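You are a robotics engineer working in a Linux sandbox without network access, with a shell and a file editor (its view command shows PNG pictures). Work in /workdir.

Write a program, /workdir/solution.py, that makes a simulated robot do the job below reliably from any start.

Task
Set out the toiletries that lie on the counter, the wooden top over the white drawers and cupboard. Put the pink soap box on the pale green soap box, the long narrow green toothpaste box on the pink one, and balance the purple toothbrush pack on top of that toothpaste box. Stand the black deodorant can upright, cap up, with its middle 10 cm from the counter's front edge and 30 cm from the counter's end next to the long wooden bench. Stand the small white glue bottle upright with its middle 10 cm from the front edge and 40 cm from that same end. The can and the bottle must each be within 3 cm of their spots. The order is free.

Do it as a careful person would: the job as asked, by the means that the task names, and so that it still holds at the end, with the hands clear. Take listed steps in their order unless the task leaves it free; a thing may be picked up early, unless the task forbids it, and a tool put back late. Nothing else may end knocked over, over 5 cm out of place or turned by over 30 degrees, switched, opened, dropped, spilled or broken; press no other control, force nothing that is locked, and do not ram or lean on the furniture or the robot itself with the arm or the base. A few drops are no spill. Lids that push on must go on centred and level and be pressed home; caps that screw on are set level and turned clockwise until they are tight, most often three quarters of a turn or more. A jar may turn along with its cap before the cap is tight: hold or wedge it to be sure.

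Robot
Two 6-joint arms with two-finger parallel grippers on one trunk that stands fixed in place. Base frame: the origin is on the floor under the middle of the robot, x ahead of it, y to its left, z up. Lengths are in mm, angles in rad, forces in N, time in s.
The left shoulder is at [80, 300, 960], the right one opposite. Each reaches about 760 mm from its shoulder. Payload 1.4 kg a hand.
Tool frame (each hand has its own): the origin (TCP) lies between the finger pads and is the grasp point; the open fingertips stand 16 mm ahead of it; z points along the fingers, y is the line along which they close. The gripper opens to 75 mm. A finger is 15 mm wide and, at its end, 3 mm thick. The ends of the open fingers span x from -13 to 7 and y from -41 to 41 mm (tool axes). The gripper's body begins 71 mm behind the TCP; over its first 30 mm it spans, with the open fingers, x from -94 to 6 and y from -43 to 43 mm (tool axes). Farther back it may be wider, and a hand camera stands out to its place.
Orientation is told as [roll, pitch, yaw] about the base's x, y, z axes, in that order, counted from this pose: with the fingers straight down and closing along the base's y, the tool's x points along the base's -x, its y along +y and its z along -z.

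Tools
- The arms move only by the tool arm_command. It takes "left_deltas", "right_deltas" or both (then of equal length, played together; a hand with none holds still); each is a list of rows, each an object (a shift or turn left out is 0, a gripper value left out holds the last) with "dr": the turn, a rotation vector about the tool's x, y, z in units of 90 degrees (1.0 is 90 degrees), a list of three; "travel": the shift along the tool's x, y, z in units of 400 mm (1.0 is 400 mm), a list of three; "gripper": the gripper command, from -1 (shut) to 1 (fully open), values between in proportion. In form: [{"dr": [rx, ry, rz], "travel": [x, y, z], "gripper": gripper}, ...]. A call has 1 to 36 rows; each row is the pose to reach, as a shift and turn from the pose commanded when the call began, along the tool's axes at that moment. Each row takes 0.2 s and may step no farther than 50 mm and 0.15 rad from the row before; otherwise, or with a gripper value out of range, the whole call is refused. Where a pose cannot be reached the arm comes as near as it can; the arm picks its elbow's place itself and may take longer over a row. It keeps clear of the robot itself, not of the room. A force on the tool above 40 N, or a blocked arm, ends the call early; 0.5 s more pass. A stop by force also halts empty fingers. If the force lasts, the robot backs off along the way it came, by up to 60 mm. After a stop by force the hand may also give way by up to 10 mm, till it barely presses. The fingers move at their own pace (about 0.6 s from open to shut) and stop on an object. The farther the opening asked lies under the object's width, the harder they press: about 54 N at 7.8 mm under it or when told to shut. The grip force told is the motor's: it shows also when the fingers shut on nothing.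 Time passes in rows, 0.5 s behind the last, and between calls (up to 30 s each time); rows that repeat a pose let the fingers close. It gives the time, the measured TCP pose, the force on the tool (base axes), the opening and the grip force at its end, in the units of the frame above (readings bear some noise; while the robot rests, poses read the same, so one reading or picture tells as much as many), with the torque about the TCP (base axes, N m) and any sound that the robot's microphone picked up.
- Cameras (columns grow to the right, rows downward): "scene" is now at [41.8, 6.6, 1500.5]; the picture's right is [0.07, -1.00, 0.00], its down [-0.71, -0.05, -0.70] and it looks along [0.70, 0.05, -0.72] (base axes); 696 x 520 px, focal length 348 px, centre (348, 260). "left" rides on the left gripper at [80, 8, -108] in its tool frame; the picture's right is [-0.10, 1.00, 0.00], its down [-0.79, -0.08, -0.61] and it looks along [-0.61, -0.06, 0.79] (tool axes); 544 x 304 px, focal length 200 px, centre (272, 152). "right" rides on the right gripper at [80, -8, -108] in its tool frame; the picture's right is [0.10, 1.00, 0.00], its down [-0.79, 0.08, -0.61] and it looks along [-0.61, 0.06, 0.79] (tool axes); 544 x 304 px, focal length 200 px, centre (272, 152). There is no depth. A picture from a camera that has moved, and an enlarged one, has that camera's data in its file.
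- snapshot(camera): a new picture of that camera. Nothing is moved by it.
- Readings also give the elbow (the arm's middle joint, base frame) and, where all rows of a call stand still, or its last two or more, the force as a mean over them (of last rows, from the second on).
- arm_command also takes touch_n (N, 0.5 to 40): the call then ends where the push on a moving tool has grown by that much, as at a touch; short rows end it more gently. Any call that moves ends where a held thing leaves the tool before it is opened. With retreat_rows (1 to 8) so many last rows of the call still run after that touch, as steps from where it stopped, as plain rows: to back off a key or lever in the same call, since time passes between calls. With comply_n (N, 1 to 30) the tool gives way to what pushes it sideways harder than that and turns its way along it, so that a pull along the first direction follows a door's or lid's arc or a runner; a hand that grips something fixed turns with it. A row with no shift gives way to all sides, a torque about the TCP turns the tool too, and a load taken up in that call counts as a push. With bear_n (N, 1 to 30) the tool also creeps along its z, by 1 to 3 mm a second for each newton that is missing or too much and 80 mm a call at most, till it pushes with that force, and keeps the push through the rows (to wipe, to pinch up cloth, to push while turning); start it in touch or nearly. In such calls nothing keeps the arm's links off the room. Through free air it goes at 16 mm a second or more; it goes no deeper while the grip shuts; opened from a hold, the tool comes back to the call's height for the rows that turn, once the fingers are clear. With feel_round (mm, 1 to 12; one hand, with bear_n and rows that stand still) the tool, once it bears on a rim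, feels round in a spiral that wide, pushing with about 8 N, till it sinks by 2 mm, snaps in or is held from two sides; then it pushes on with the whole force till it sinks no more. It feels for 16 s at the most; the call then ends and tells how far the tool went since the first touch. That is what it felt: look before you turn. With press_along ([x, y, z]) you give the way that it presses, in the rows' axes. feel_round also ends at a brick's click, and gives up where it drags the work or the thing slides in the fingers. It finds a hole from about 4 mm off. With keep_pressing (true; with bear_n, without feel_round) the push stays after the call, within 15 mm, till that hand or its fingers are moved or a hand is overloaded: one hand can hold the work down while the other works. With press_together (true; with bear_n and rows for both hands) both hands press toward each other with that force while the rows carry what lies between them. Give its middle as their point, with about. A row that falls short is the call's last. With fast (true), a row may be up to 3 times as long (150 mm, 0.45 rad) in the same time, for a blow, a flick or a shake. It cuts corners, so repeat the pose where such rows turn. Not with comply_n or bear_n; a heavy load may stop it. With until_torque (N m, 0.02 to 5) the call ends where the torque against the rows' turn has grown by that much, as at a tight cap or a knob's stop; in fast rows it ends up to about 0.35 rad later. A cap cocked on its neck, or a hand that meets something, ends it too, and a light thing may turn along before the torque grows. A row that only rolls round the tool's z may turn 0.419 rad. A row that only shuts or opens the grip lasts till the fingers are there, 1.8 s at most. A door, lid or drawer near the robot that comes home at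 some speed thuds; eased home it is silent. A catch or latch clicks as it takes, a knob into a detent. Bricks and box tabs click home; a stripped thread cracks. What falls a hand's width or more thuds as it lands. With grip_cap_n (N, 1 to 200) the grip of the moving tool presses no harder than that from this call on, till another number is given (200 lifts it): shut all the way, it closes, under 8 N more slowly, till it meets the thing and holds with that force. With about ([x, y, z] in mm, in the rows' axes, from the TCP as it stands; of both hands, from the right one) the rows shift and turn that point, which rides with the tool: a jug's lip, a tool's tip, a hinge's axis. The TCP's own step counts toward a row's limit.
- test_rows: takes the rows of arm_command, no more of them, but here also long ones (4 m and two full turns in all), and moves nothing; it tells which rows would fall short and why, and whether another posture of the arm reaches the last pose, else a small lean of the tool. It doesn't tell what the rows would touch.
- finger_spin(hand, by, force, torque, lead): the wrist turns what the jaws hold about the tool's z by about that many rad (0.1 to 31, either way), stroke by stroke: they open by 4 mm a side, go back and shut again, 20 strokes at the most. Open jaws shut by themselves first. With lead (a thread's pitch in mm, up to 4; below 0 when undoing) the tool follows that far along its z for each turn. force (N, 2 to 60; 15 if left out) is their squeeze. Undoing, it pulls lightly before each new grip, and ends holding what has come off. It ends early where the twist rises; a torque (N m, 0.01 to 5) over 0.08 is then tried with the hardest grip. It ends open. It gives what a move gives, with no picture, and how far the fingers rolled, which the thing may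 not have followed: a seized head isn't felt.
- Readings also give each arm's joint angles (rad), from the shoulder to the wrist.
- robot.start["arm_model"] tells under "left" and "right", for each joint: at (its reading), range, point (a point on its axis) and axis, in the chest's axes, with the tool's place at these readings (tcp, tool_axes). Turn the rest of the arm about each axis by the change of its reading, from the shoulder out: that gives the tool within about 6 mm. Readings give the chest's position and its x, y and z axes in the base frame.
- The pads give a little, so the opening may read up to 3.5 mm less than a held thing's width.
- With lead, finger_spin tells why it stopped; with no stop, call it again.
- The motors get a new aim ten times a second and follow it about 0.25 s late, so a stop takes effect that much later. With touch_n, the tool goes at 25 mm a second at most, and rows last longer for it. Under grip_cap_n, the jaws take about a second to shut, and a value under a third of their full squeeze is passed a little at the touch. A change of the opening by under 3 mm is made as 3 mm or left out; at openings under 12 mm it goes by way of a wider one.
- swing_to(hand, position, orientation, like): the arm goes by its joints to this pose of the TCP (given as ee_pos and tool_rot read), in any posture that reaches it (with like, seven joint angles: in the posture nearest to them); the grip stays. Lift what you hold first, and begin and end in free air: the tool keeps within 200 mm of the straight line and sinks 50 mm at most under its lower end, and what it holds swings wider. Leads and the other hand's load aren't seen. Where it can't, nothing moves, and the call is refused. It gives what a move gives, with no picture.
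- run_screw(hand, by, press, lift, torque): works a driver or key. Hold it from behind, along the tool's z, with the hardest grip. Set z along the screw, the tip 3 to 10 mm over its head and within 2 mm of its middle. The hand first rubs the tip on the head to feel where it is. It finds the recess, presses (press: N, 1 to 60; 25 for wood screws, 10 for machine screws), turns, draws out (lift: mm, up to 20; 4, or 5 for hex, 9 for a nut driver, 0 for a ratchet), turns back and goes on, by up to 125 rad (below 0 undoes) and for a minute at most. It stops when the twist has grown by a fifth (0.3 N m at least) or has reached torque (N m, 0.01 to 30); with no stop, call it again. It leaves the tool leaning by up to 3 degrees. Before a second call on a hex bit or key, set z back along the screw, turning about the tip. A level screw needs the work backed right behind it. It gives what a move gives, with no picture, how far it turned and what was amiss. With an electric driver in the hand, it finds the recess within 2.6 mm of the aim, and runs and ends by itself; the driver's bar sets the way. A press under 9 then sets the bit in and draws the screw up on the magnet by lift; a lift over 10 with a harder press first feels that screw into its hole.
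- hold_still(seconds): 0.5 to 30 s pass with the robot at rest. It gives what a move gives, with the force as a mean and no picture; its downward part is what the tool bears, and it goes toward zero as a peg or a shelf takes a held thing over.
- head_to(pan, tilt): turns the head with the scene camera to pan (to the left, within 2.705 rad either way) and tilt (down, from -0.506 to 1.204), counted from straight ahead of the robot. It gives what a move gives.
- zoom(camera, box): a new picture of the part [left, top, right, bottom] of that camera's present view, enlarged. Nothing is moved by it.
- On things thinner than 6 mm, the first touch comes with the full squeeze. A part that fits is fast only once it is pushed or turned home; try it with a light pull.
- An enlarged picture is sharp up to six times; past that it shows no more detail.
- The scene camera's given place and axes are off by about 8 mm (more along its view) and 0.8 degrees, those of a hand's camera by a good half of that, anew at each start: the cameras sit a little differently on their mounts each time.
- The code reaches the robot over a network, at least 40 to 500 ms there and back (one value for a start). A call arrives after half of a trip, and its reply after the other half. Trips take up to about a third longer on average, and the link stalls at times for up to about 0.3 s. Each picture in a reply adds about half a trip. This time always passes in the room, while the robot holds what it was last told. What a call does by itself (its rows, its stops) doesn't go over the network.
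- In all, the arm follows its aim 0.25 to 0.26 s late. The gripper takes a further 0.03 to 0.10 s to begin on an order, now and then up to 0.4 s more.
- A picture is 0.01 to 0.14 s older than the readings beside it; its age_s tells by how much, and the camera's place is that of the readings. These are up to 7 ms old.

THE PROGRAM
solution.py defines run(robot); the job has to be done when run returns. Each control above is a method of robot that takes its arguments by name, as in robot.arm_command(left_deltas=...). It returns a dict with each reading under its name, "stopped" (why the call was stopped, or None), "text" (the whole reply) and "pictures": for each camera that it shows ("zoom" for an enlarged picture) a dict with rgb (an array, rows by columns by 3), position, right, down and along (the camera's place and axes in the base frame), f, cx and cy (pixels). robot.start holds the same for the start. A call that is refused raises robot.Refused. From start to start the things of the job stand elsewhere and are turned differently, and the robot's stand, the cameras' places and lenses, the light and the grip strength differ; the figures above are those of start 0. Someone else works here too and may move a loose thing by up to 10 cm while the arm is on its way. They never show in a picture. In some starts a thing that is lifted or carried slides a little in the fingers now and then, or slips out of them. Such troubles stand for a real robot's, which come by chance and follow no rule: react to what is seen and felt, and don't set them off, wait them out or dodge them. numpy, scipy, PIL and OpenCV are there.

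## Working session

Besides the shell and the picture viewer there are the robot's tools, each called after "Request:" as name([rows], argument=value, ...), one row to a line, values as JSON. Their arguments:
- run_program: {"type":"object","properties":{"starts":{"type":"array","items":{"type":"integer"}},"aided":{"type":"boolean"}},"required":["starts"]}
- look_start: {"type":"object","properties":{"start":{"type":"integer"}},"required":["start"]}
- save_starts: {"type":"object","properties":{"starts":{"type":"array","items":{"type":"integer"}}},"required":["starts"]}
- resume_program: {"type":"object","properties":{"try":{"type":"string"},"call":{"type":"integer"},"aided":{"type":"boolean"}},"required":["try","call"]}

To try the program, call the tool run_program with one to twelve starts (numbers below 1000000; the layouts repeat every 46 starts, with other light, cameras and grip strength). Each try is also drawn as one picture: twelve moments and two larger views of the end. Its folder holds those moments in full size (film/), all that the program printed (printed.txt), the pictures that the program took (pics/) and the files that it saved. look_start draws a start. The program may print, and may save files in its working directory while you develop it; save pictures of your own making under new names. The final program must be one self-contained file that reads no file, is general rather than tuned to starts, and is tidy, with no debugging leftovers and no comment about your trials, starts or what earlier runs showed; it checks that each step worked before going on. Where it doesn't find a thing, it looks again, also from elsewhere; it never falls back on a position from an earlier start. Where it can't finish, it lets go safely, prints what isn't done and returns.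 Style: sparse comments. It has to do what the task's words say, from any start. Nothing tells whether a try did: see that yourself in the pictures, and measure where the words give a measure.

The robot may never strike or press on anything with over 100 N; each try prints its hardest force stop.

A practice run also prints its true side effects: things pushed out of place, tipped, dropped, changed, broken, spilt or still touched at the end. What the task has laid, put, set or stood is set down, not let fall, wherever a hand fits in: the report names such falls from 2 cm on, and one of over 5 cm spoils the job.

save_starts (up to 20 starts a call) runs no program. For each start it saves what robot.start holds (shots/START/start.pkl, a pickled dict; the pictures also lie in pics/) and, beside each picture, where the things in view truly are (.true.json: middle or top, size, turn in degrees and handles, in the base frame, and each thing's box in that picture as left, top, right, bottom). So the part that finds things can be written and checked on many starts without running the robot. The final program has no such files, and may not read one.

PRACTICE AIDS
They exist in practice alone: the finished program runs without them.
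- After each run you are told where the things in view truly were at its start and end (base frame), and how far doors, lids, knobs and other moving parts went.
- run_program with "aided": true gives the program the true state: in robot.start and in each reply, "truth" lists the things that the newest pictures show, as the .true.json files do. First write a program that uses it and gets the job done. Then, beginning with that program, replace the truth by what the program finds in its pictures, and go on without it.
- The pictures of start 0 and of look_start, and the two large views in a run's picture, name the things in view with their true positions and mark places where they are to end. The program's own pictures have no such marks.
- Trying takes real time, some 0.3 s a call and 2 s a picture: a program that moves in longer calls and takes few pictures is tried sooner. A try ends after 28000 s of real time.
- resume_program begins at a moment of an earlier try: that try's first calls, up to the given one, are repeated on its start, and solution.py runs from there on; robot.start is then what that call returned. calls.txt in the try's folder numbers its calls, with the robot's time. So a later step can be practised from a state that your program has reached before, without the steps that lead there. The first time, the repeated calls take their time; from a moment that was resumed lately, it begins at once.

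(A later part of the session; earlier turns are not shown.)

View /workdir/dev/sheet2.jpg

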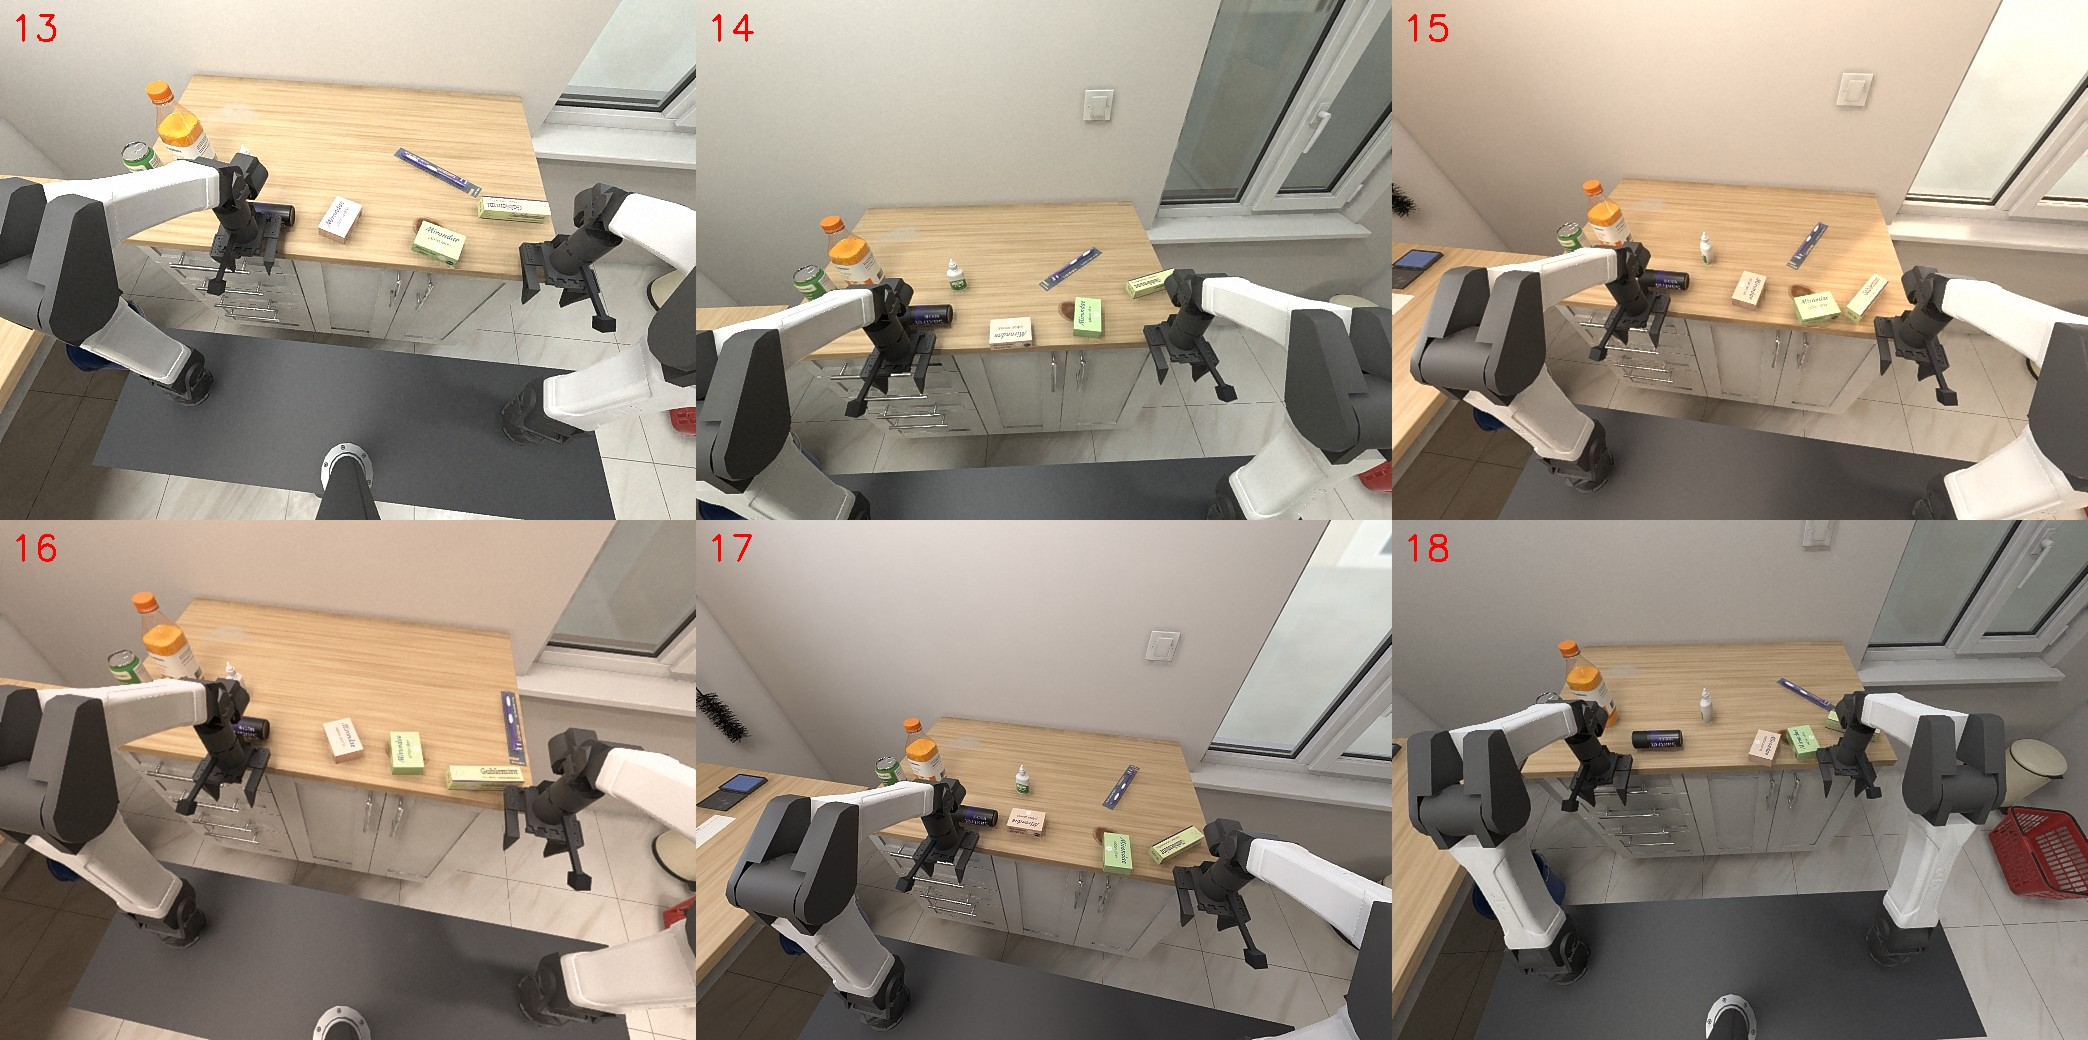

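```bash
cd /workdir; cat > dev/tab2.py <<'E'
import pickle,json,os,numpy as np
ids=sorted(int(d) for d in os.listdir('shots') if os.path.exists(f'shots/{d}/start.pkl'))
for i in ids:
    s=pickle.load(open(f'shots/{i}/start.pkl','rb'))
    T={}
    for c in ['scene','left','right']:
        for t in json.load(open(f'shots/{i}/pics/000_{c}.true.json'))['things']:
            T[(t['name'],tuple(t.get('centre',t.get('top',[]))))]=t
    out=[]
    d=[c for (n,c) in T if n=='deodorant can'][0]
    fx=d[0]-52; ey=d[1]+332
    for (n,c),t in sorted(T.items()):
        if n in ('soap box','toothpaste box','toothbrush pack','glue bottle','lid','orange juice bottle','drink can'): out.append(f"{n[:6]}({c[0]-fx:.0f},{ey-c[1]:.0f},{t['yaw']:.0f})" + ('' if t['tilt']==0 else f"t{t['tilt']}"))
    print(i,f'F{fx:.0f} E{ey:.0f}','L',np.round(s['left_ee_pos']).astype(int),'R',np.round(s['right_ee_pos']).astype(int),'f%d'%s['pictures']['scene']['f'],' '.join(out[2:] if 0 else [o for o in out if o[:3] not in ('dri','ora')]))
    if i in (0,1,2,3): print(out)
E
python3 dev/tab2.py
```

```text
0 F368 E610 L [ 306  301 1032] R [ 238 -462 1034] f348 glue b(185,436,120) soap b(6,696,117) soap b(28,537,-149) toothb(260,795,71) toothp(46,920,-173)
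['drink (122,50,-100)', 'glue b(185,436,120)', 'orange(162,150,-100)', 'soap b(6,696,117)', 'soap b(28,537,-149)', 'toothb(260,795,71)', 'toothp(46,920,-173)']
1 F418 E610 L [307 300 885] R [ 306 -300  884] f281 glue b(155,384,-97) lid(162,150,-100) soap b(39,550,-154) soap b(71,716,-81) toothb(298,859,-51) toothp(89,918,-68)
['drink (122,50,-100)', 'glue b(155,384,-97)', 'lid(162,150,-100)', 'orange(162,150,-100)', 'soap b(39,550,-154)', 'soap b(71,716,-81)', 'toothb(298,859,-51)', 'toothp(89,918,-68)']
2 F468 E560 L [398 303 887] R [ 398 -301  886] f262 glue b(194,480,-50) lid(162,150,-100) soap b(27,590,-169) soap b(53,721,-158) toothb(264,804,-60) toothp(90,848,21)
['drink (122,50,-100)', 'glue b(194,480,-50)', 'lid(162,150,-100)', 'orange(162,150,-100)', 'soap b(27,590,-169)', 'soap b(53,721,-158)', 'toothb(264,804,-60)', 'toothp(90,848,21)']
3 F468 E560 L [397 301 888] R [ 400 -300  887] f311 glue b(191,436,49) lid(162,150,-100) soap b(37,497,6) soap b(61,742,126) toothb(233,677,136) toothp(31,948,4)
['drink (122,50,-100)', 'glue b(191,436,49)', 'lid(162,150,-100)', 'orange(162,150,-100)', 'soap b(37,497,6)', 'soap b(61,742,126)', 'toothb(233,677,136)', 'toothp(31,948,4)']
4 F518 E610 L [397 300 887] R [ 398 -300  886] f314 glue b(176,313,61) lid(162,150,-100) soap b(12,617,84) soap b(56,729,10) toothb(314,822,59) toothp(97,895,109)
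5 F418 E610 L [308 301 885] R [ 307 -303  884] f345 glue b(176,467,75) lid(162,150,-100) soap b(17,610,5) soap b(40,834,109) toothb(250,690,-96) toothp(138,797,-90)
6 F369 E560 L [302 245 886] R [ 299 -244  884] f290 glue b(167,456,-54) lid(161,150,-100) soap b(45,663,116) soap b(49,525,-69) toothb(251,727,127) toothp(43,882,65)
7 F418 E560 L [309 302 886] R [ 307 -298  884] f292 glue b(201,470,26) lid(162,150,-100) soap b(27,513,-147) soap b(67,698,-175) toothb(285,751,156) toothp(152,913,-137)
8 F418 E610 L [306 302 884] R [ 300 -244  884] f259 glue b(182,300,-10) lid(162,150,-100) soap b(4,819,84) soap b(70,652,-95) toothb(214,768,-106) toothp(83,796,82)
9 F468 E560 L [398 300 884] R [ 306 -300  884] f318 glue b(186,405,113) lid(162,150,-100) soap b(13,830,-112) soap b(60,575,-46) toothb(248,779,137) toothp(54,943,-165)
10 F468 E660 L [397 297 886] R [ 397 -299  885] f283 glue b(178,334,-128) lid(162,150,-100) soap b(10,790,179) soap b(26,536,30) toothb(275,723,36) toothp(149,921,-2)
12 F468 E610 L [398 298 885] R [ 302 -300  884] f286 glue b(189,336,-43) lid(162,150,-100) soap b(36,696,176) soap b(44,610,-177) toothb(174,853,-80) toothp(40,848,-159)
13 F368 E560 L [299 246 887] R [ 292 -378  884] f310 lid(162,150,-100) soap b(21,712,-110) soap b(60,496,-20) toothb(245,719,59) toothp(129,885,90)
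14 F418 E610 L [306 300 885] R [ 306 -303  884] f290 glue b(159,390,-76) lid(162,150,-100) soap b(-3,542,93) soap b(35,729,-9) toothb(224,713,-51) toothp(138,926,107)
15 F418 E610 L [306 300 885] R [ 306 -301  884] f279 glue b(159,422,-161) lid(162,150,-100) soap b(15,727,-71) soap b(50,558,168) toothb(263,722,-27) toothp(63,857,-37)
16 F418 E660 L [306 298 885] R [ 306 -300  884] f317 glue b(158,284,141) lid(162,150,-100) soap b(52,705,11) soap b(61,563,-152) toothb(194,954,1) toothp(15,871,-80)
17 F418 E610 L [306 302 885] R [ 304 -299  884] f265 glue b(192,435,-101) lid(162,150,-100) soap b(11,720,-178) soap b(63,476,90) toothb(280,747,156) toothp(64,874,127)
18 F518 E510 L [398 297 885] R [ 399 -299  885] f280 glue b(154,460,155) lid(162,150,-100) soap b(16,619,159) soap b(31,727,10) toothb(250,783,44) toothp(86,881,-117)
19 F418 E610 L [308 300 885] R [ 296 -247  884] f285 glue b(169,343,-118) lid(162,150,-100) soap b(17,753,119) soap b(45,489,80) toothb(202,770,94) toothp(47,947,-157)
20 F418 E660 L [307 300 885] R [ 306 -299  884] f323 glue b(182,396,27) lid(162,150,-100) soap b(21,697,-167) soap b(26,488,121) toothb(229,880,-93) toothp(63,894,142)
21 F418 E560 L [306 302 884] R [ 305 -303  884] f346 glue b(171,408,116) lid(162,150,-100) soap b(10,612,157) soap b(14,712,-176) toothb(301,848,-167) toothp(111,898,75)
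22 F418 E610 L [304 300 886] R [ 303 -298  884] f289 glue b(164,427,-105) lid(162,150,-100) soap b(35,796,-13) soap b(59,589,-62) toothb(299,811,-89) toothp(213,884,82)
23 F418 E610 L [304 301 885] R [ 299 -245  884] f281 glue b(179,438,-163) lid(162,150,-100) soap b(45,740,105) soap b(61,582,32) toothb(293,740,174) toothp(49,880,-11)
24 F468 E610 L [398 303 886] R [ 399 -300  886] f325 glue b(157,479,-59) lid(162,150,-100) soap b(51,521,-22) soap b(56,710,126) toothb(230,729,74) toothp(151,894,-1)
25 F418 E560 L [301 302 888] R [ 307 -298  884] f297 glue b(168,452,-131) lid(162,150,-100) soap b(57,726,-147) soap b(61,586,45) toothb(281,838,-146) toothp(62,865,49)
26 F468 E560 L [400 301 889] R [ 306 -298  885] f322 glue b(164,337,100) lid(162,150,-100) soap b(32,543,42) soap b(38,779,-124) toothb(243,730,55) toothp(62,879,-3)
27 F418 E560 L [302 298 889] R [ 306 -302  884] f283 glue b(160,475,-71) lid(162,150,-100) soap b(10,474,-57) soap b(42,740,122) toothb(249,794,-142) toothp(52,886,-168)
28 F418 E610 L [306 303 885] R [ 299 -245  884] f313 glue b(192,357,135) lid(162,150,-100) soap b(12,837,152) soap b(78,578,-77) toothb(267,819,146) toothp(65,948,-7)
29 F418 E610 L [306 301 885] R [ 306 -298  884] f302 glue b(154,324,-155) lid(162,150,-100) soap b(18,765,-73) soap b(65,548,71) toothb(285,805,-21) toothp(214,912,13)
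31 F468 E560 L [396 303 885] R [ 306 -300  884] f292 glue b(171,324,-54) lid(162,150,-100) soap b(23,652,-142) soap b(24,763,-176) toothb(179,682,60) toothp(49,878,30)
32 F418 E510 L [305 300 885] R [ 292 -377  884] f283 glue b(164,296,-30) lid(162,150,-100) soap b(7,790,175) soap b(62,471,-142) toothb(286,740,-81) toothp(100,915,-138)
33 F418 E660 L [306 301 885] R [ 307 -300  884] f328 glue b(157,379,168) lid(162,150,-100) soap b(56,679,170) soap b(65,562,-78) toothb(238,862,89) toothp(13,871,101)
35 F468 E560 L [399 299 886] R [ 397 -303  885] f291 glue b(198,347,147) lid(162,150,-100) soap b(27,689,17) soap b(40,565,-47) toothb(207,680,81) toothp(111,897,-159)
36 F418 E560 L [305 300 885] R [ 308 -301  885] f282 glue b(192,393,-16) lid(162,150,-100) soap b(44,484,43) soap b(46,635,73) toothb(288,812,119) toothp(79,901,80)
37 F418 E610 L [306 299 884] R [ 308 -302  885] f272 glue b(188,430,103) lid(162,150,-100) soap b(54,730,24) soap b(54,564,43) toothb(294,835,148) toothp(112,893,-119)
38 F468 E560 L [394 299 889] R [ 307 -298  884] f354 glue b(154,316,136) lid(162,150,-100) soap b(18,703,4) soap b(29,477,-64) toothb(225,731,-130) toothp(51,930,157)
39 F468 E660 L [398 299 885] R [ 306 -300  885] f321 glue b(190,361,72) lid(162,150,-100) soap b(26,725,-128) soap b(50,583,117) toothb(280,781,107) toothp(32,907,177)
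40 F418 E610 L [306 300 885] R [ 305 -303  884] f265 glue b(179,446,-92) lid(162,150,-100) soap b(23,678,-92) soap b(59,560,-154) toothb(276,796,-136) toothp(70,924,52)
41 F418 E610 L [305 301 884] R [ 306 -300  884] f315 glue b(157,441,-133) lid(162,150,-100) soap b(20,751,105) soap b(43,588,-110) toothb(294,811,-175) toothp(57,901,33)
42 F418 E610 L [307 299 885] R [ 307 -302  884] f315 glue b(184,348,-77) lid(162,150,-100) soap b(55,582,67) soap b(65,856,-106) toothb(172,810,-90) toothp(233,854,-89)
43 F468 E610 L [395 300 890] R [ 398 -300  886] f283 glue b(186,332,52) lid(162,150,-100) soap b(12,799,86) soap b(52,597,106) toothb(265,696,-133) toothp(170,878,-33)
44 F418 E610 L [305 298 884] R [ 305 -302  884] f342 glue b(161,341,54) lid(162,150,-100) soap b(43,536,-86) soap b(44,747,-15) toothb(198,733,71) toothp(70,893,-117)
45 F418 E560 L [306 300 885] R [ 306 -303  884] f266 glue b(171,373,34) lid(162,150,-100) soap b(17,864,-113) soap b(49,581,157) toothb(182,867,90) toothp(102,880,90)
46 F368 E610 L [ 306  300 1032] R [ 237 -463 1034] f262 glue b(185,436,120) soap b(6,696,117) soap b(28,537,-149) toothb(260,795,71) toothp(46,920,-173)
47 F418 E610 L [307 300 885] R [ 306 -298  884] f284 glue b(155,384,-97) lid(162,150,-100) soap b(39,550,-154) soap b(71,716,-81) toothb(298,859,-51) toothp(89,918,-68)
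76 F468 E610 L [399 301 886] R [ 398 -302  886] f278 glue b(157,341,-58) lid(162,150,-100) soap b(12,593,-64) soap b(20,742,153) toothb(180,732,67) toothp(58,932,-18)t1
```

View /workdir/runs/002_start1/pics/000_scene.png

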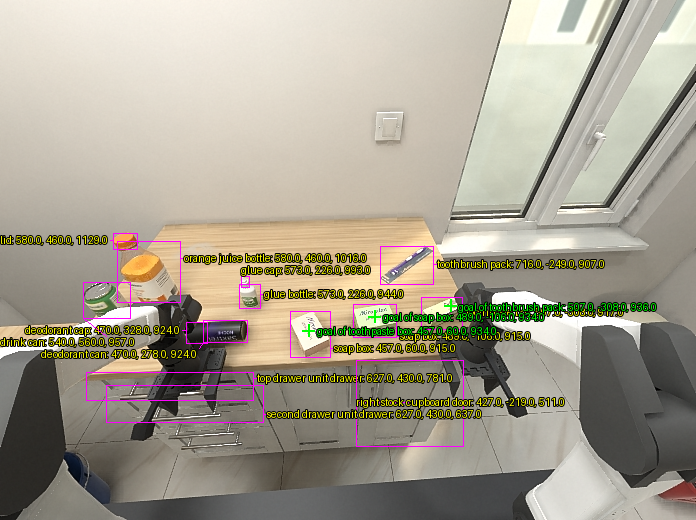

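```bash
cd /workdir; cat > dev/rect.py <<'E'
import pickle,json,os,sys,numpy as np,cv2
def rect(p,x0,x1,y0,y1,z,s=1.0):
    xs=np.arange(x1,x0,-s); ys=np.arange(y1,y0,-s)
    P=np.stack([*np.meshgrid(xs,ys,indexing='ij'),np.full((len(xs),len(ys)),z)],-1)-p['position']
    d=P@p['along']
    u=p['cx']+p['f']*(P@p['right'])/d; v=p['cy']+p['f']*(P@p['down'])/d
    return cv2.remap(p['rgb'],(u-.5).astype('f'),(v-.5).astype('f'),cv2.INTER_CUBIC)
if __name__=='__main__':
  out=[]
  for i in (0,5):
    s=pickle.load(open(f'shots/{i}/start.pkl','rb'))
    im=rect(s['pictures']['scene'],200,1050,-500,900,900)[:,:,::-1].copy()
    for x in range(200,1050,100): cv2.line(im,(0,1050-x),(1400,1050-x),(255,0,0),1); cv2.putText(im,str(x),(0,1050-x),0,.5,(0,0,255))
    for y in range(-500,900,100): cv2.line(im,(900-y,0),(900-y,850),(255,0,0),1); cv2.putText(im,str(y),(900-y,15),0,.5,(0,0,255))
    out.append(im)
  cv2.imwrite('dev/a.jpg',np.vstack(out))
E
python3 dev/rect.py
```

```text
(no output)
```

View /workdir/dev/a.jpg

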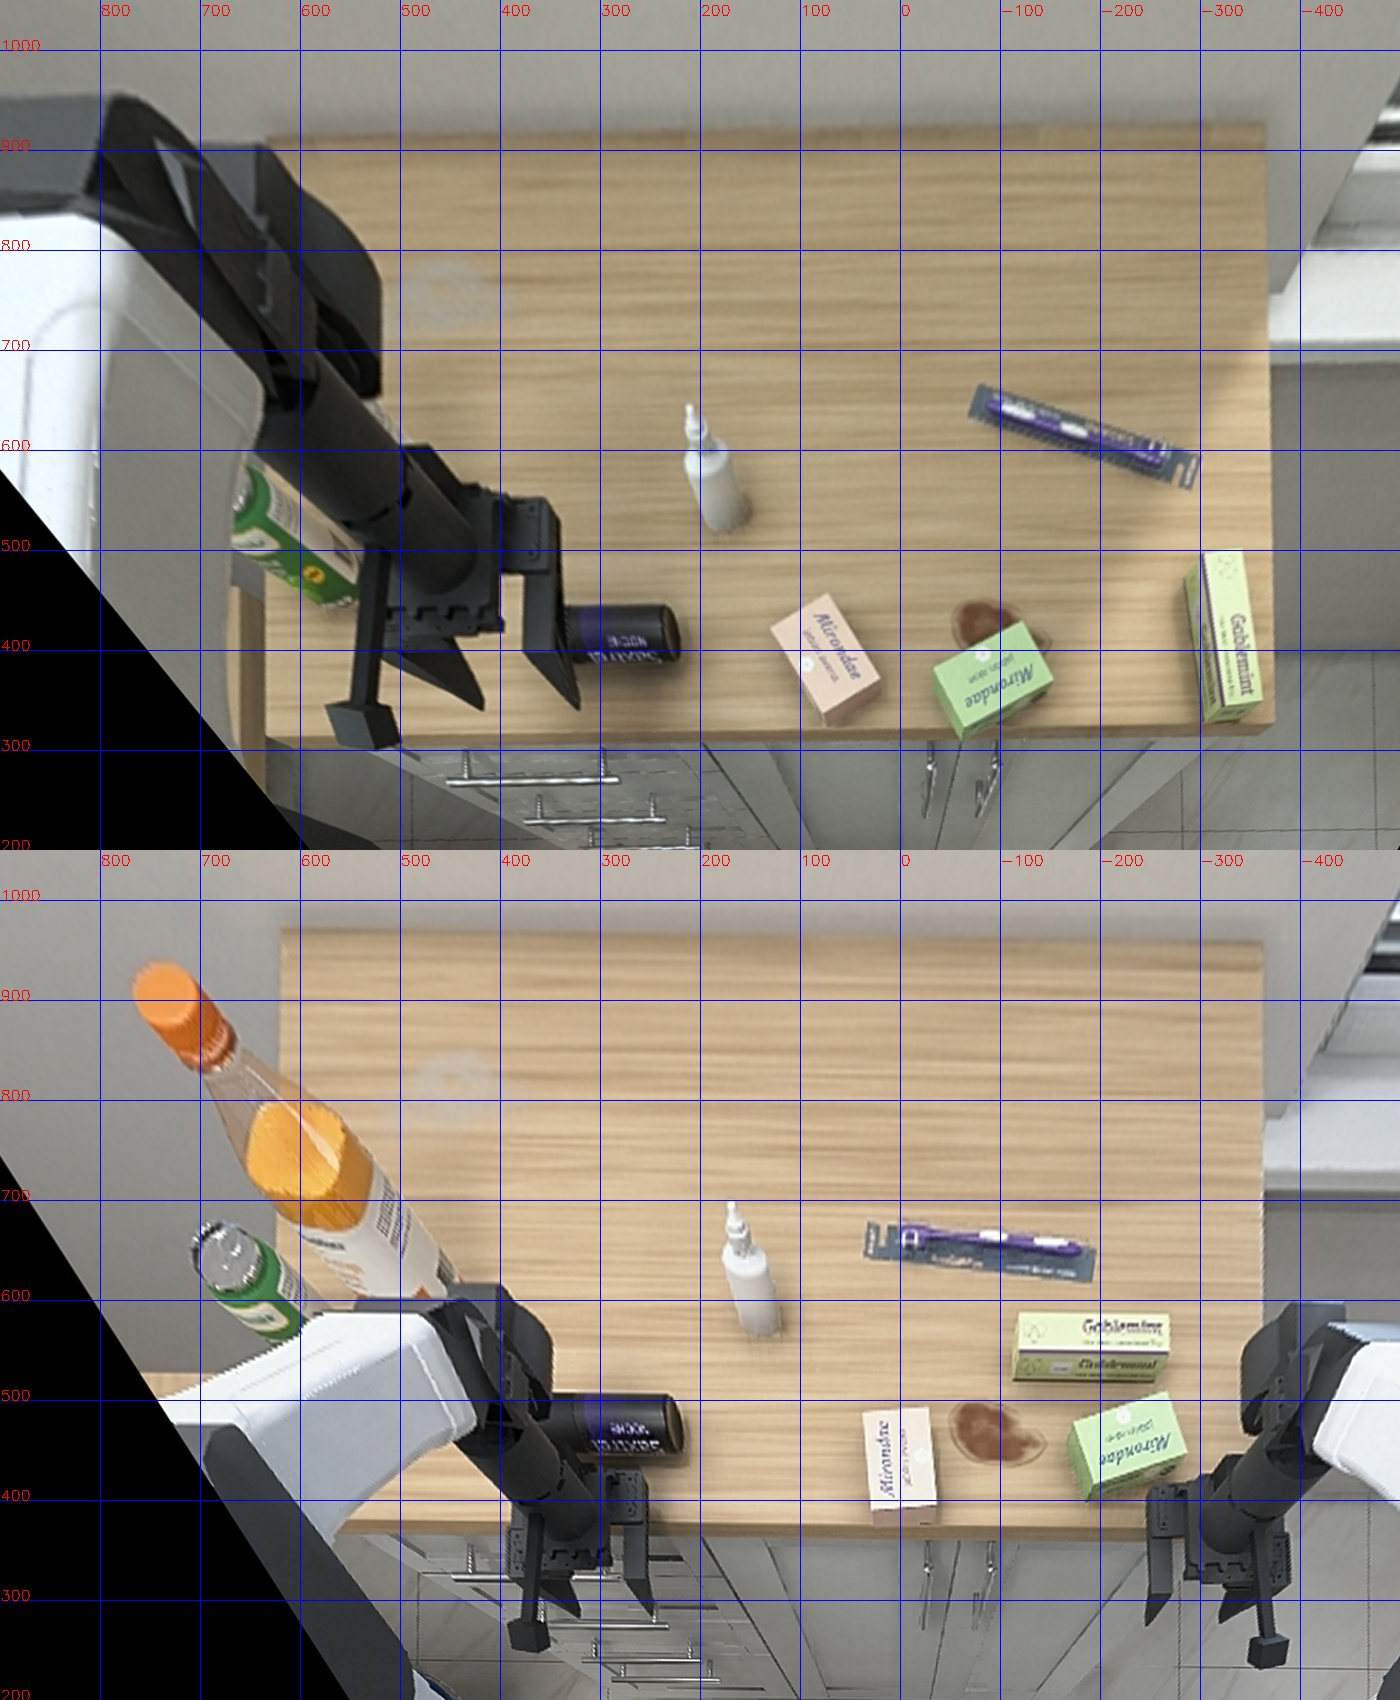

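```bash
cd /workdir; cat > dev/kin.py <<'E'
import numpy as np
from scipy.spatial.transform import Rotation as Rot
DOWN=np.diag([-1.,1.,-1.])
def rv(v): return Rot.from_rotvec(v).as_matrix()
def rot_of(rpy): return Rot.from_euler('xyz',rpy).as_matrix()@DOWN
def fk_model(m,q,chest=np.array([0,0,960.])):
    R=np.eye(3);t=np.zeros(3)
    for a,p,q0,qi in zip(m['axis'],m['point'],m['at'],q):
        a=np.array(a,float);p=np.array(p,float)
        if not a.any(): continue
        r=rv(a/np.linalg.norm(a)*(qi-q0))
        t=t+R@(p-r@p);R=R@r
    return chest+t+R@np.array(m['tcp']),R@np.array(m['tool_axes']).T
E
cat > dev/t1.py <<'E'
import pickle,sys,os;sys.path.insert(0,'dev')
from kin import *
np.set_printoptions(precision=3,suppress=True,linewidth=150)
for i in (0,1,4,8):
  s=pickle.load(open(f'shots/{i}/start.pkl','rb'))
  for h in ('left','right'):
    m=s['arm_model'][h]
    p,R=fk_model(m,[0,0,0,0,0,np.pi/2,0],np.zeros(3)); print(h,p,R.ravel())
    p,R=fk_model(m,s[h+'_joint angles']); print('  ',p-s[h+'_ee_pos'],Rot.from_matrix(R.T@rot_of(s[h+'_tool_rot'])).as_rotvec())
    c=s['pictures'][h];R=rot_of(s[h+'_tool_rot'])
    print('   cam',R.T@(c['position']-s[h+'_ee_pos']),R.T@c['right'],R.T@c['along'],c['f'])
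    P=np.array(m['point']);print('   ',np.linalg.norm(np.diff(P,axis=0),axis=1))
E
python3 dev/t1.py
cat > solution.py <<'E'
import numpy as np, pickle, time
from scipy.spatial.transform import Rotation as Rot
DOWN=np.diag([-1.,1.,-1.])
def rv(v): return Rot.from_rotvec(v).as_matrix()
def rot_of(rpy): return Rot.from_euler('xyz',rpy).as_matrix()@DOWN
LOG=[]
def run(robot):
    st={'r':robot.start}
    LOG.append(('start',{},robot.start))
    def call(n,**k):
        t=time.time()
        r=getattr(robot,n)(**k); LOG.append((n,k,r))
        if 'left_ee_pos' in r: st['r']=r
        print(n,round(time.time()-t,2),r.get('time_s'),r['stopped'],list(r.get('pictures',{})))
        return r
    def pose(h): return np.array(st['r'][h+'_ee_pos']),rot_of(st['r'][h+'_tool_rot'])
    def go(h,p,R,grip=None,**k):
        p0,R0=pose(h)
        d=R0.T@(np.array(p)-p0); w=Rot.from_matrix(R0.T@R).as_rotvec()
        n=int(max(1,np.ceil(np.linalg.norm(d)/35),np.ceil(np.linalg.norm(w)/.12)))
        rows=[{'travel':list(d*(i+1)/n/400),'dr':list(w*(i+1)/n/(np.pi/2))} for i in range(n)]
        if grip is not None:
            for x in rows: x['gripper']=grip
            rows+= [rows[-1]]*3
        r=call('arm_command',**{h+'_deltas':rows},**k)
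        p1,R1=pose(h)
        print('   err',np.round(p1-p,1),np.round(np.degrees(Rot.from_matrix(R1@R.T).as_rotvec()),1),r[h+'_wrist_force'],r[h+'_gripper_width'])
        return r
    print([a for a in dir(robot) if not a.startswith('_')])
    r=go('left',[306,300,1080],DOWN); print(r['text']); print(r.keys())
    go('right',[306,-300,1080],DOWN)
    r=call('head_to',pan=0,tilt=0.8); print(r['text'])
    r=call('snapshot',camera='scene'); print(r['text']); print(r.keys())
    r=call('zoom',camera='scene',box=[200,200,500,350]); print(r['text']); print({k:(v if k!='rgb' else v.shape) for k,v in r['pictures']['zoom'].items()})
    r=call('zoom',camera='scene',box=[300,250,400,350]); print({k:(v if k!='rgb' else v.shape) for k,v in r['pictures']['zoom'].items()})
    r=call('zoom',camera='left',box=[136,76,408,228]); print({k:(v if k!='rgb' else v.shape) for k,v in r['pictures']['zoom'].items()})
    r=call('test_rows',right_deltas=[{'travel':[-1.2,0,0]}]); print(r['text'],r.keys())
    def shot(h,size=330):
        c=st['scene']; p,R=pose(h); q=p-R[:,2]*90-c['position']; d=q@c['along']
        u=c['cx']+c['f']*(q@c['right'])/d; v=c['cy']+c['f']*(q@c['down'])/d; s=c['f']*size/2/d
        call('zoom',camera='scene',box=[int(max(0,u-s)),int(max(0,v-s)),int(min(696,u+s)),int(min(520,v+s))])
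    st['scene']=call('snapshot',camera='scene')['pictures']['scene']
    go('right',[360,-150,1080],DOWN); go('right',[360,-150,1080],DOWN); shot('right')
    for R in (rv([0,0,1.57])@DOWN, rv([0,-.8,0])@rv([0,0,1.57])@DOWN, rv([0,-.8,0])@DOWN,rv([0,-.8,0])@rv([0,0,-1.2])@DOWN):
        go('right',[450,-150,1080],R); go('right',[450,-150,1080],R); shot('right')
    go('right',[450,-150,1080],R,grip=-1); shot('right'); call('snapshot',camera='right')
    pickle.dump(LOG,open('log.pkl','wb'))
E
```

```text
left [ 64.112 299.968 749.364] [ 1.  0.  0. -0.  1. -0. -0.  0.  1.]
   [-0.131 -0.03   0.138] [0.    0.    0.001]
   cam [  79.808    7.716 -107.203] [-0.098  0.995  0.001] [-0.608 -0.06   0.792] 200.4
    [ 45.528   0.    264.027 252.303  83.889  52.968]
right [  64.008 -299.993  749.297] [ 1.  0.  0. -0.  1.  0. -0.  0.  1.]
   [-0.073  0.154  0.076] [-0.001  0.     0.   ]
   cam [  80.424   -7.289 -108.018] [0.098 0.995 0.002] [-0.608  0.058  0.792] 200.4
    [ 45.547   0.    263.977 252.264  83.928  52.968]
left [ 63.838 300.018 749.305] [ 1.  0. -0. -0.  1.  0.  0. -0.  1.]
   [ 0.118 -0.078  0.283] [ 0.     0.002 -0.   ]
   cam [  79.75     7.648 -107.417] [-0.097  0.995 -0.001] [-0.61  -0.059  0.791] 200.4
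    [ 45.528   0.    263.953 252.32   83.855  52.954]
right [  64.049 -299.966  749.284] [ 1.  0.  0. -0.  1.  0. -0. -0.  1.]
   [ 0.194 -0.273  0.142] [-0.  0.  0.]
   cam [  80.032   -7.767 -108.036] [ 0.098  0.995 -0.002] [-0.609  0.062  0.791] 200.4
    [ 45.528   0.    264.035 252.18   83.896  52.962]
left [ 64.061 300.007 749.298] [ 1.  0. -0. -0.  1.  0.  0. -0.  1.]
   [ 0.054  0.438 -0.097] [0.    0.001 0.001]
   cam [  79.666    7.95  -107.333] [-0.098  0.995  0.001] [-0.61 -0.06  0.79] 200.4
    [ 45.528   0.    264.035 252.182  83.842  53.044]
right [  63.959 -299.993  749.347] [ 1.  0. -0. -0.  1. -0.  0.  0.  1.]
   [-0.045  0.264 -0.1  ] [-0.     0.001 -0.001]
   cam [  80.412   -7.409 -107.83 ] [0.096 0.995 0.002] [-0.611  0.058  0.79 ] 200.4
    [ 45.528   0.    264.036 252.183  83.903  52.954]
left [ 64.111 300.027 749.346] [ 1. -0.  0.  0.  1. -0. -0. -0.  1.]
   [-0.05  -0.223 -0.075] [ 0.    -0.001  0.   ]
   cam [  79.693    7.776 -107.202] [-0.097  0.995  0.001] [-0.607 -0.06   0.792] 200.4
    [ 45.528   0.    264.021 252.271  83.801  53.034]
right [  64.083 -300.014  749.128] [ 1. -0.  0.  0.  1. -0. -0.  0.  1.]
   [ 0.03  -0.005 -0.182] [0. 0. 0.]
   cam [  80.46    -7.706 -107.898] [ 0.098  0.995 -0.001] [-0.608  0.06   0.792] 200.4
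    [ 45.513   0.    263.961 252.144  83.901  53.007]
```

Request:
run_program(starts=[1], aided=true)

```text
start 1: the program ran to its end; ended at 22 s after 27 calls; force stops 0; side effects: none; picture: runs/005_start1/film.png
truly, at the start (base frame, mm): soap box middle [457.0, 60.0, 915.0], turned -154.0 degrees; soap box middle [489.0, -106.0, 915.0], turned -81.0 degrees; toothpaste box middle [507.0, -308.0, 917.0], turned -68.0 degrees; toothbrush pack middle [716.0, -249.0, 907.0], turned -51.0 degrees; deodorant can middle [470.0, 278.0, 924.0], turned 180.0 degrees; counter top [668.0, 130.0, 900.0], turned 90.0 degrees; glue bottle middle [573.0, 226.0, 944.0], turned -97.0 degrees; deodorant cap middle [470.0, 328.0, 924.0], turned 180.0 degrees; glue cap middle [573.0, 226.0, 993.0], turned -97.0 degrees; orange juice bottle middle [580.0, 460.0, 1016.0], turned -100.0 degrees; drink can middle [540.0, 560.0, 957.0], turned -100.0 degrees; top drawer unit drawer middle [627.0, 430.0, 781.0], slid to 0.0 (shut 0.0, open 475.0); right stock cupboard door middle [427.0, -219.0, 511.0], turned to 0.0 degrees (shut 0.0, open 108.0); lid middle [580.0, 460.0, 1129.0], turned -100.0 degrees; second drawer unit drawer middle [627.0, 430.0, 637.0], slid to 0.0 (shut 0.0, open 475.0)
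truly, at the end (base frame, mm): soap box middle [457.0, 60.0, 915.0], turned -154.0 degrees; soap box middle [489.0, -106.0, 915.0], turned -81.0 degrees; toothpaste box middle [507.0, -308.0, 917.0], turned -68.0 degrees; toothbrush pack middle [716.0, -249.0, 907.0], turned -51.0 degrees; deodorant can middle [470.0, 278.0, 924.0], turned 180.0 degrees; counter top [668.0, 130.0, 900.0], turned 90.0 degrees; glue bottle middle [573.0, 226.0, 944.0], turned -97.0 degrees; deodorant cap middle [470.0, 328.0, 924.0], turned 180.0 degrees; glue cap middle [573.0, 226.0, 993.0], turned -97.0 degrees; orange juice bottle middle [580.0, 460.0, 1016.0], turned -100.0 degrees; drink can middle [540.0, 560.0, 957.0], turned -100.0 degrees; top drawer unit drawer middle [627.0, 430.0, 781.0], slid to 0.0 (shut 0.0, open 475.0)
truly, parts that move: top drawer unit drawer slides from 0 (shut) to 475 (open) mm: 0 at the start, 0 to 0 on the way, 0 at the end; right stock cupboard door turns from 0 (shut) to 108 (open) degrees: 0 at the start, 0 to 0 on the way, 0 at the end; second drawer unit drawer slides from 0 (shut) to 475 (open) mm: 0 at the start, 0 to 0 on the way, 0 at the end
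om 0.78 None None ['zoom']
2.32 times; it has an f, cx and cy of its own
{'position': array([  41.9,    0. , 1500.3]), 'right': array([ 7.e-04, -1.e+00,  0.e+00]), 'down': array([-7.177e-01, -5.000e-04, -6.963e-01]), 'along': array([ 6.963e-01,  5.000e-04, -7.177e-01]), 'f': 652.7, 'cx': 343.4, 'cy': 225.2, 'age_s': 0.026, 'rgb': (520, 696, 3)}
zoom 0.78 None None ['zoom']
{'position': array([  41.9,    0. , 1500.3]), 'right': array([ 7.e-04, -1.e+00,  0.e+00]), 'down': array([-7.177e-01, -5.000e-04, -6.963e-01]), 'along': array([ 6.963e-01,  5.000e-04, -7.177e-01]), 'f': 1463.0, 'cx': 337.6, 'cy': 52.0, 'age_s': 0.036, 'rgb': (520, 696, 3)}
zoom 0.43 None None ['zoom']
{'position': array([ 224.8,  306.6, 1140.9]), 'right': array([ 9.97e-02,  9.95e-01, -9.00e-04]), 'down': array([ 0.7804, -0.0776,  0.6204]), 'along': array([ 0.6172, -0.0626, -0.7843]), 'f': 400.8, 'cx': 272.0, 'cy': 152.0, 'age_s': 0.04, 'rgb': (304, 544, 3)}
test_rows 0.18 None None []
right hand would fall short: row 1 (row 1: joint 4 at its end (1 is at the shoulder); short by 456.0 mm and 0.0 rad; no clear posture reaches the last pose from here) dict_keys(['stopped', 'text', 'right hand would fall short', 'truth', 'pictures'])
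snapshot 0.51 None None ['scene']
arm_command 0.66 5.7 None []
   err [ -50.1 -141.5  -44.9] [-0.2 -0.6  0.4] [-0.4, -1.8, 1.0] 75.0
arm_command 0.65 6.5 None []
   err [ -48.  -131.5  -43.9] [-0.2 -0.7 -0. ] [-3.1, -1.4, -2.0] 75.0
zoom 0.58 None None ['zoom']
arm_command 0.68 7.4 None []
   err [-134.7 -125.5  -44.3] [  0.7  -1.  -86.7] [-0.8, -1.4, -0.8] 75.0
arm_command 0.65 8.2 None []
   err [-128.2 -121.1  -44.6] [  0.8  -0.9 -83.8] [-3.8, -1.1, -2.8] 75.0
zoom 0.5 None None ['zoom']
arm_command 2.51 11.6 None []
   err [1.8 2.1 0.3] [0.1 0.1 0.2] [4.0, 3.4, 2.7] 75.0
arm_command 0.7 12.4 None []
   err [-0.5  0.8  0.1] [0.1 0.1 0.3] [3.6, 2.4, 3.0] 75.0
zoom 0.48 None None ['zoom']
arm_command 2.6 15.9 None []
   err [ 1.5  2.4 -0.4] [-0.4 -0.1  0.6] [-1.6, 0.7, -0.7] 75.0
arm_command 0.67 16.7 None []
   err [-1.1  0.2 -0.3] [-0.1  0.1  0. ] [4.7, 3.5, 4.3] 75.0
zoom 0.63 None None ['zoom']
arm_command 2.14 19.6 None []
   err [-0.4 -1.8  0.2] [ 0.   0.1 -0.1] [3.4, 2.0, 3.4] 75.0
arm_command 0.56 20.4 None []
   err [-0.7 -0.5  0.6] [ 0.1  0.1 -0.1] [-0.1, 0.3, -1.1] 75.0
zoom 0.51 None None ['zoom']
arm_command 1.03 21.8 None []
   err [ 0.9 -0.8  0.6] [ 0.1 -0.3 -0.2] [2.3, 0.5, 1.3] 0.0
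zoom 0.59 None None ['zoom']
snapshot 0.34 None None ['right']
```

```bash
cd /workdir; ls -R runs/005_start1 | head -80; head -c 6000 runs/005_start1/printed.txt; cat runs/005_start1/calls.txt | cut -c1-200
```

```text
runs/005_start1:
calls.txt
film
film.png
log.pkl
pics
printed.txt
solution.py

runs/005_start1/film:
00_0s.png
01_4s.png
02_4s.png
03_5s.png
04_5s.png
05_12s.png
06_12s.png
07_17s.png
08_17s.png
09_22s.png
10_22s.png
11_22s.png

runs/005_start1/pics:
000_left.json
000_left.png
000_right.json
000_right.png
000_scene.json
000_scene.png
004_scene.json
004_scene.png
005_zoom.json
005_zoom.png
006_zoom.json
006_zoom.png
007_zoom.json
007_zoom.png
009_scene.json
009_scene.png
012_zoom.json
012_zoom.png
015_zoom.json
015_zoom.png
019_zoom.json
019_zoom.png
023_zoom.json
023_zoom.png
026_zoom.json
026_zoom.png
029_zoom.json
029_zoom.png
030_right.json
030_right.png
['Refused', 'start']
arm_command 1.31 1.6 None []
   err [ -0.9  -1.6 -45.6] [-0.1 -0.6 -0.1] [-3.7, 1.4, -2.0] 75.0
time_s: 1.6
left_ee_pos: [305.1, 298.4, 1034.4]
left_tool_rot: [-0.002, -0.01, -0.002]
left_wrist_force: [-3.7, 1.4, -2.0]
left_ft_torque: [-0.01, -0.02, -0.02]
left_gripper_width: 75.0
left_gripper_force: 0.2
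left_joint angles: [0.005, 0.075, 0.0, 1.527, 1.529, 1.569, 0.002]
left_elbow: [99.8, 299.9, 1223.0]
left hand out of reach, approached as far as the arm can: row 5 (row 5: joint 4 at its end (1 is at the shoulder); short by 13.0 mm and 0.0 rad)
right_ee_pos: [306.5, -300.0, 884.2]
right_tool_rot: [-0.009, -0.005, 0.012]
right_wrist_force: [-0.2, 0.7, -0.6]
right_ft_torque: [-0.02, -0.02, 0.01]
right_gripper_width: 75.0
right_gripper_force: 0.0
right_joint angles: [0.007, 0.138, 0.0, 2.066, 0.932, 1.58, -0.005]
right_elbow: [116.1, -300.0, 1220.9]
left joints allow a turn about the tool's z of: [2.094, -2.094]
chest position: [-0.1, -0.0, 959.9]
chest axes: [[1.0, 0.0, 0.0], [0.0, 1.0, 0.0], [0.0, 0.0, 1.0]]
head pan, tilt: [-0.072, 0.71]
dict_keys(['stopped', 'text', 'time_s', 'left_ee_pos', 'left_tool_rot', 'left_wrist_force', 'left_ft_torque', 'left_gripper_width', 'left_gripper_force', 'left_joint angles', 'left_elbow', 'left hand out of reach, approached as far as the arm can', 'right_ee_pos', 'right_tool_rot', 'right_wrist_force', 'right_ft_torque', 'right_gripper_width', 'right_gripper_force', 'right_joint angles', 'right_elbow', "left joints allow a turn about the tool's z of", 'chest position', 'chest axes', 'head pan, tilt', 'truth', 'pictures'])
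arm_command 1.38 3.1 None []
   err [  0.8   0.6 -46.6] [-0.3 -0.3  0.6] [-4.8, 0.5, -3.4] 75.0
head_to 0.92 4.3 None []
time_s: 4.3
left_ee_pos: [305.1, 298.3, 1034.4]
left_tool_rot: [-0.002, -0.01, -0.002]
left_wrist_force: [-3.0, 0.5, -2.7]
left_ft_torque: [-0.04, -0.01, -0.04]
left_gripper_width: 75.0
left_gripper_force: 0.2
left_joint angles: [0.005, 0.075, 0.0, 1.527, 1.529, 1.569, 0.002]
left_elbow: [99.8, 299.9, 1223.0]
right_ee_pos: [306.8, -299.5, 1033.4]
right_tool_rot: [-0.005, -0.005, 0.011]
right_wrist_force: [-3.2, 0.8, -1.3]
right_ft_torque: [-0.04, -0.03, 0.05]
right_gripper_width: 75.0
right_gripper_force: 0.0
right_joint angles: [0.005, 0.084, 0.0, 1.524, 1.527, 1.576, -0.003]
right_elbow: [102.0, -300.0, 1223.0]
chest position: [-0.1, -0.0, 959.9]
chest axes: [[1.0, 0.0, 0.0], [0.0, 1.0, 0.0], [0.0, 0.0, 1.0]]
head pan, tilt: [0.0, 0.801]
snapshot 0.7 None None ['scene']
taken
dict_keys(['stopped', 'text', 'taken', 'truth', 'pictures'])
zoom 0.78 None None ['zoom']
2.32 times; it has an f, cx and cy of its own
{'position': array([  41.9,    0. , 1500.3]), 'right': array([ 7.e-04, -1.e+00,  0.e+00]), 'down': array([-7.177e-01, -5.000e-04, -6.963e-01]), 'along': array([ 6.963e-01,  5.000e-04, -7.177e-01]), 'f': 652.7, 'cx': 343.4, 'cy': 225.2, 'age_s': 0.026, 'rgb': (520, 696, 3)}
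zoom 0.78 None None ['zoom']
{'position': array([  41.9,    0. , 1500.3]), 'right': array([ 7.e-04, -1.e+00,  0.e+00]), 'down': array([-7.177e-01, -5.000e-04, -6.963e-01]), 'along': array([ 6.963e-01,  5.000e-04, -7.177e-01]), 'f': 1463.0, 'cx': 337.6, 'cy': 52.0, 'age_s': 0.036, 'rgb': (520, 696, 3)}
zoom 0.43 None None ['zoom']
{'position': array([ 224.8,  306.6, 1140.9]), 'right': array([ 9.97e-02,  9.95e-01, -9.00e-04]), 'down': array([ 0.7804, -0.0776,  0.6204]), 'along': array([ 0.6172, -0.0626, -0.7843]), 'f': 400.8, 'cx': 272.0, 'cy': 152.0, 'age_s': 0.04, 'rgb': (304, 544, 3)}
test_rows 0.18 None None []
right hand would fall short: row 1 (row 1: joint 4 at its end (1 is at the shoulder); short by 456.0 mm and 0.0 rad; no clear posture reaches the last pose from here) dict_keys(['stopped', 'text', 'right hand would fall short', 'truth', 'pictures'])
snapshot 0.51 None None ['scene']
arm_command 0.66 5.7 None []
   err [ -50.1 -141.5  -44.9] [-0.2 -0.6  0.4] [-0.4, -1.8, 1.0] 75.0
arm_command 0.65 6.5 None []
   err [ -48.  -131.5  -43.9] [-0.2 -0.7 -0. ] [-3.1, -1.4, -2.0] 75.0
zoom 0.58 None None ['zoom']
arm_command 0.68 7.4 None []
   err [-134.7 -125.5  -44.3] [  0.7  -1.  -86.7] [-0.8, -1.4, -0.8] 75.0
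arm_command 0.65 8.2 None []
   err [-128.2 -121.1  -44.6] [  0.8  -0.9 -83.8] [-3.8, -1.1, -2.8] 75.0
zoom 0.5 None None ['zoom']
arm_command 2.51 11.6 None []
   err [1.8 2.1 0.3] [0.1 0.1 0.2] [4.0, 3.4, 2.7] 75.0
arm_command 0.7 12.4 None []
   err [-0.5  0.8  0.1] [0.1 0.1 0.3] [3.6, 2.4, 3.0] 75.0
zoom 0.48 None None ['zoom']
arm_command 2.6 15.9 None []
   err [ 1.5  2.4 -0.4] [-0.4 -0.1  0.6] [-1.6, 0.7, -0.7] 75.0
arm_command 0.67 16.7 None []
   err [-1.1  0.2 -0.3] [-0.1  0.1  0. ] [4.7, 3.5, 4.3] 75.0
zoom 0.63 None None ['zoom']
arm_command 2.14 19.6 None []
   err [-0.4 -1.8  0.2] [ 0.   0.1 -0.1] [3.4, 2.0, 3.4] 75.0
arm_command 0.56 20.4 None []
   err [-0.7 -0.5  0.6] [ 0.1  0.1 -0.1] [-0.1, 0.3, -1.1] 75.0
zoom 0.51 None None ['zoom']
arm_command 1.03 21.8 None []
   err [ 0.9 -0.8  0.6] [ 0.1 -0.3 -0.2] [2.3, 0.5, 1.3] 0.0
zoom 0.59 None None ['zoom']
snapshot 0.34 None None ['right']
1 1.6 s arm_command
2 3.1 s arm_command
3 4.3 s head_to
4 4.3 s snapshot
5 4.5 s zoom
6 4.6 s zoom
7 4.7 s zoom
8 4.8 s test_rows
9 4.9 s snapshot
10 5.7 s arm_command
11 6.5 s arm_command
12 6.5 s zoom
13 7.4 s arm_command
14 8.2 s arm_command
15 8.2 s zoom
16 11.6 s arm_command
17 12.4 s arm_command
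18 12.4 s zoom
19 15.9 s arm_command
20 16.7 s arm_command
21 16.8 s zoom
22 19.6 s arm_command
23 20.4 s arm_command
24 20.4 s zoom
25 21.8 s arm_command
26 21.9 s zoom
27 22.0 s snapshot
```

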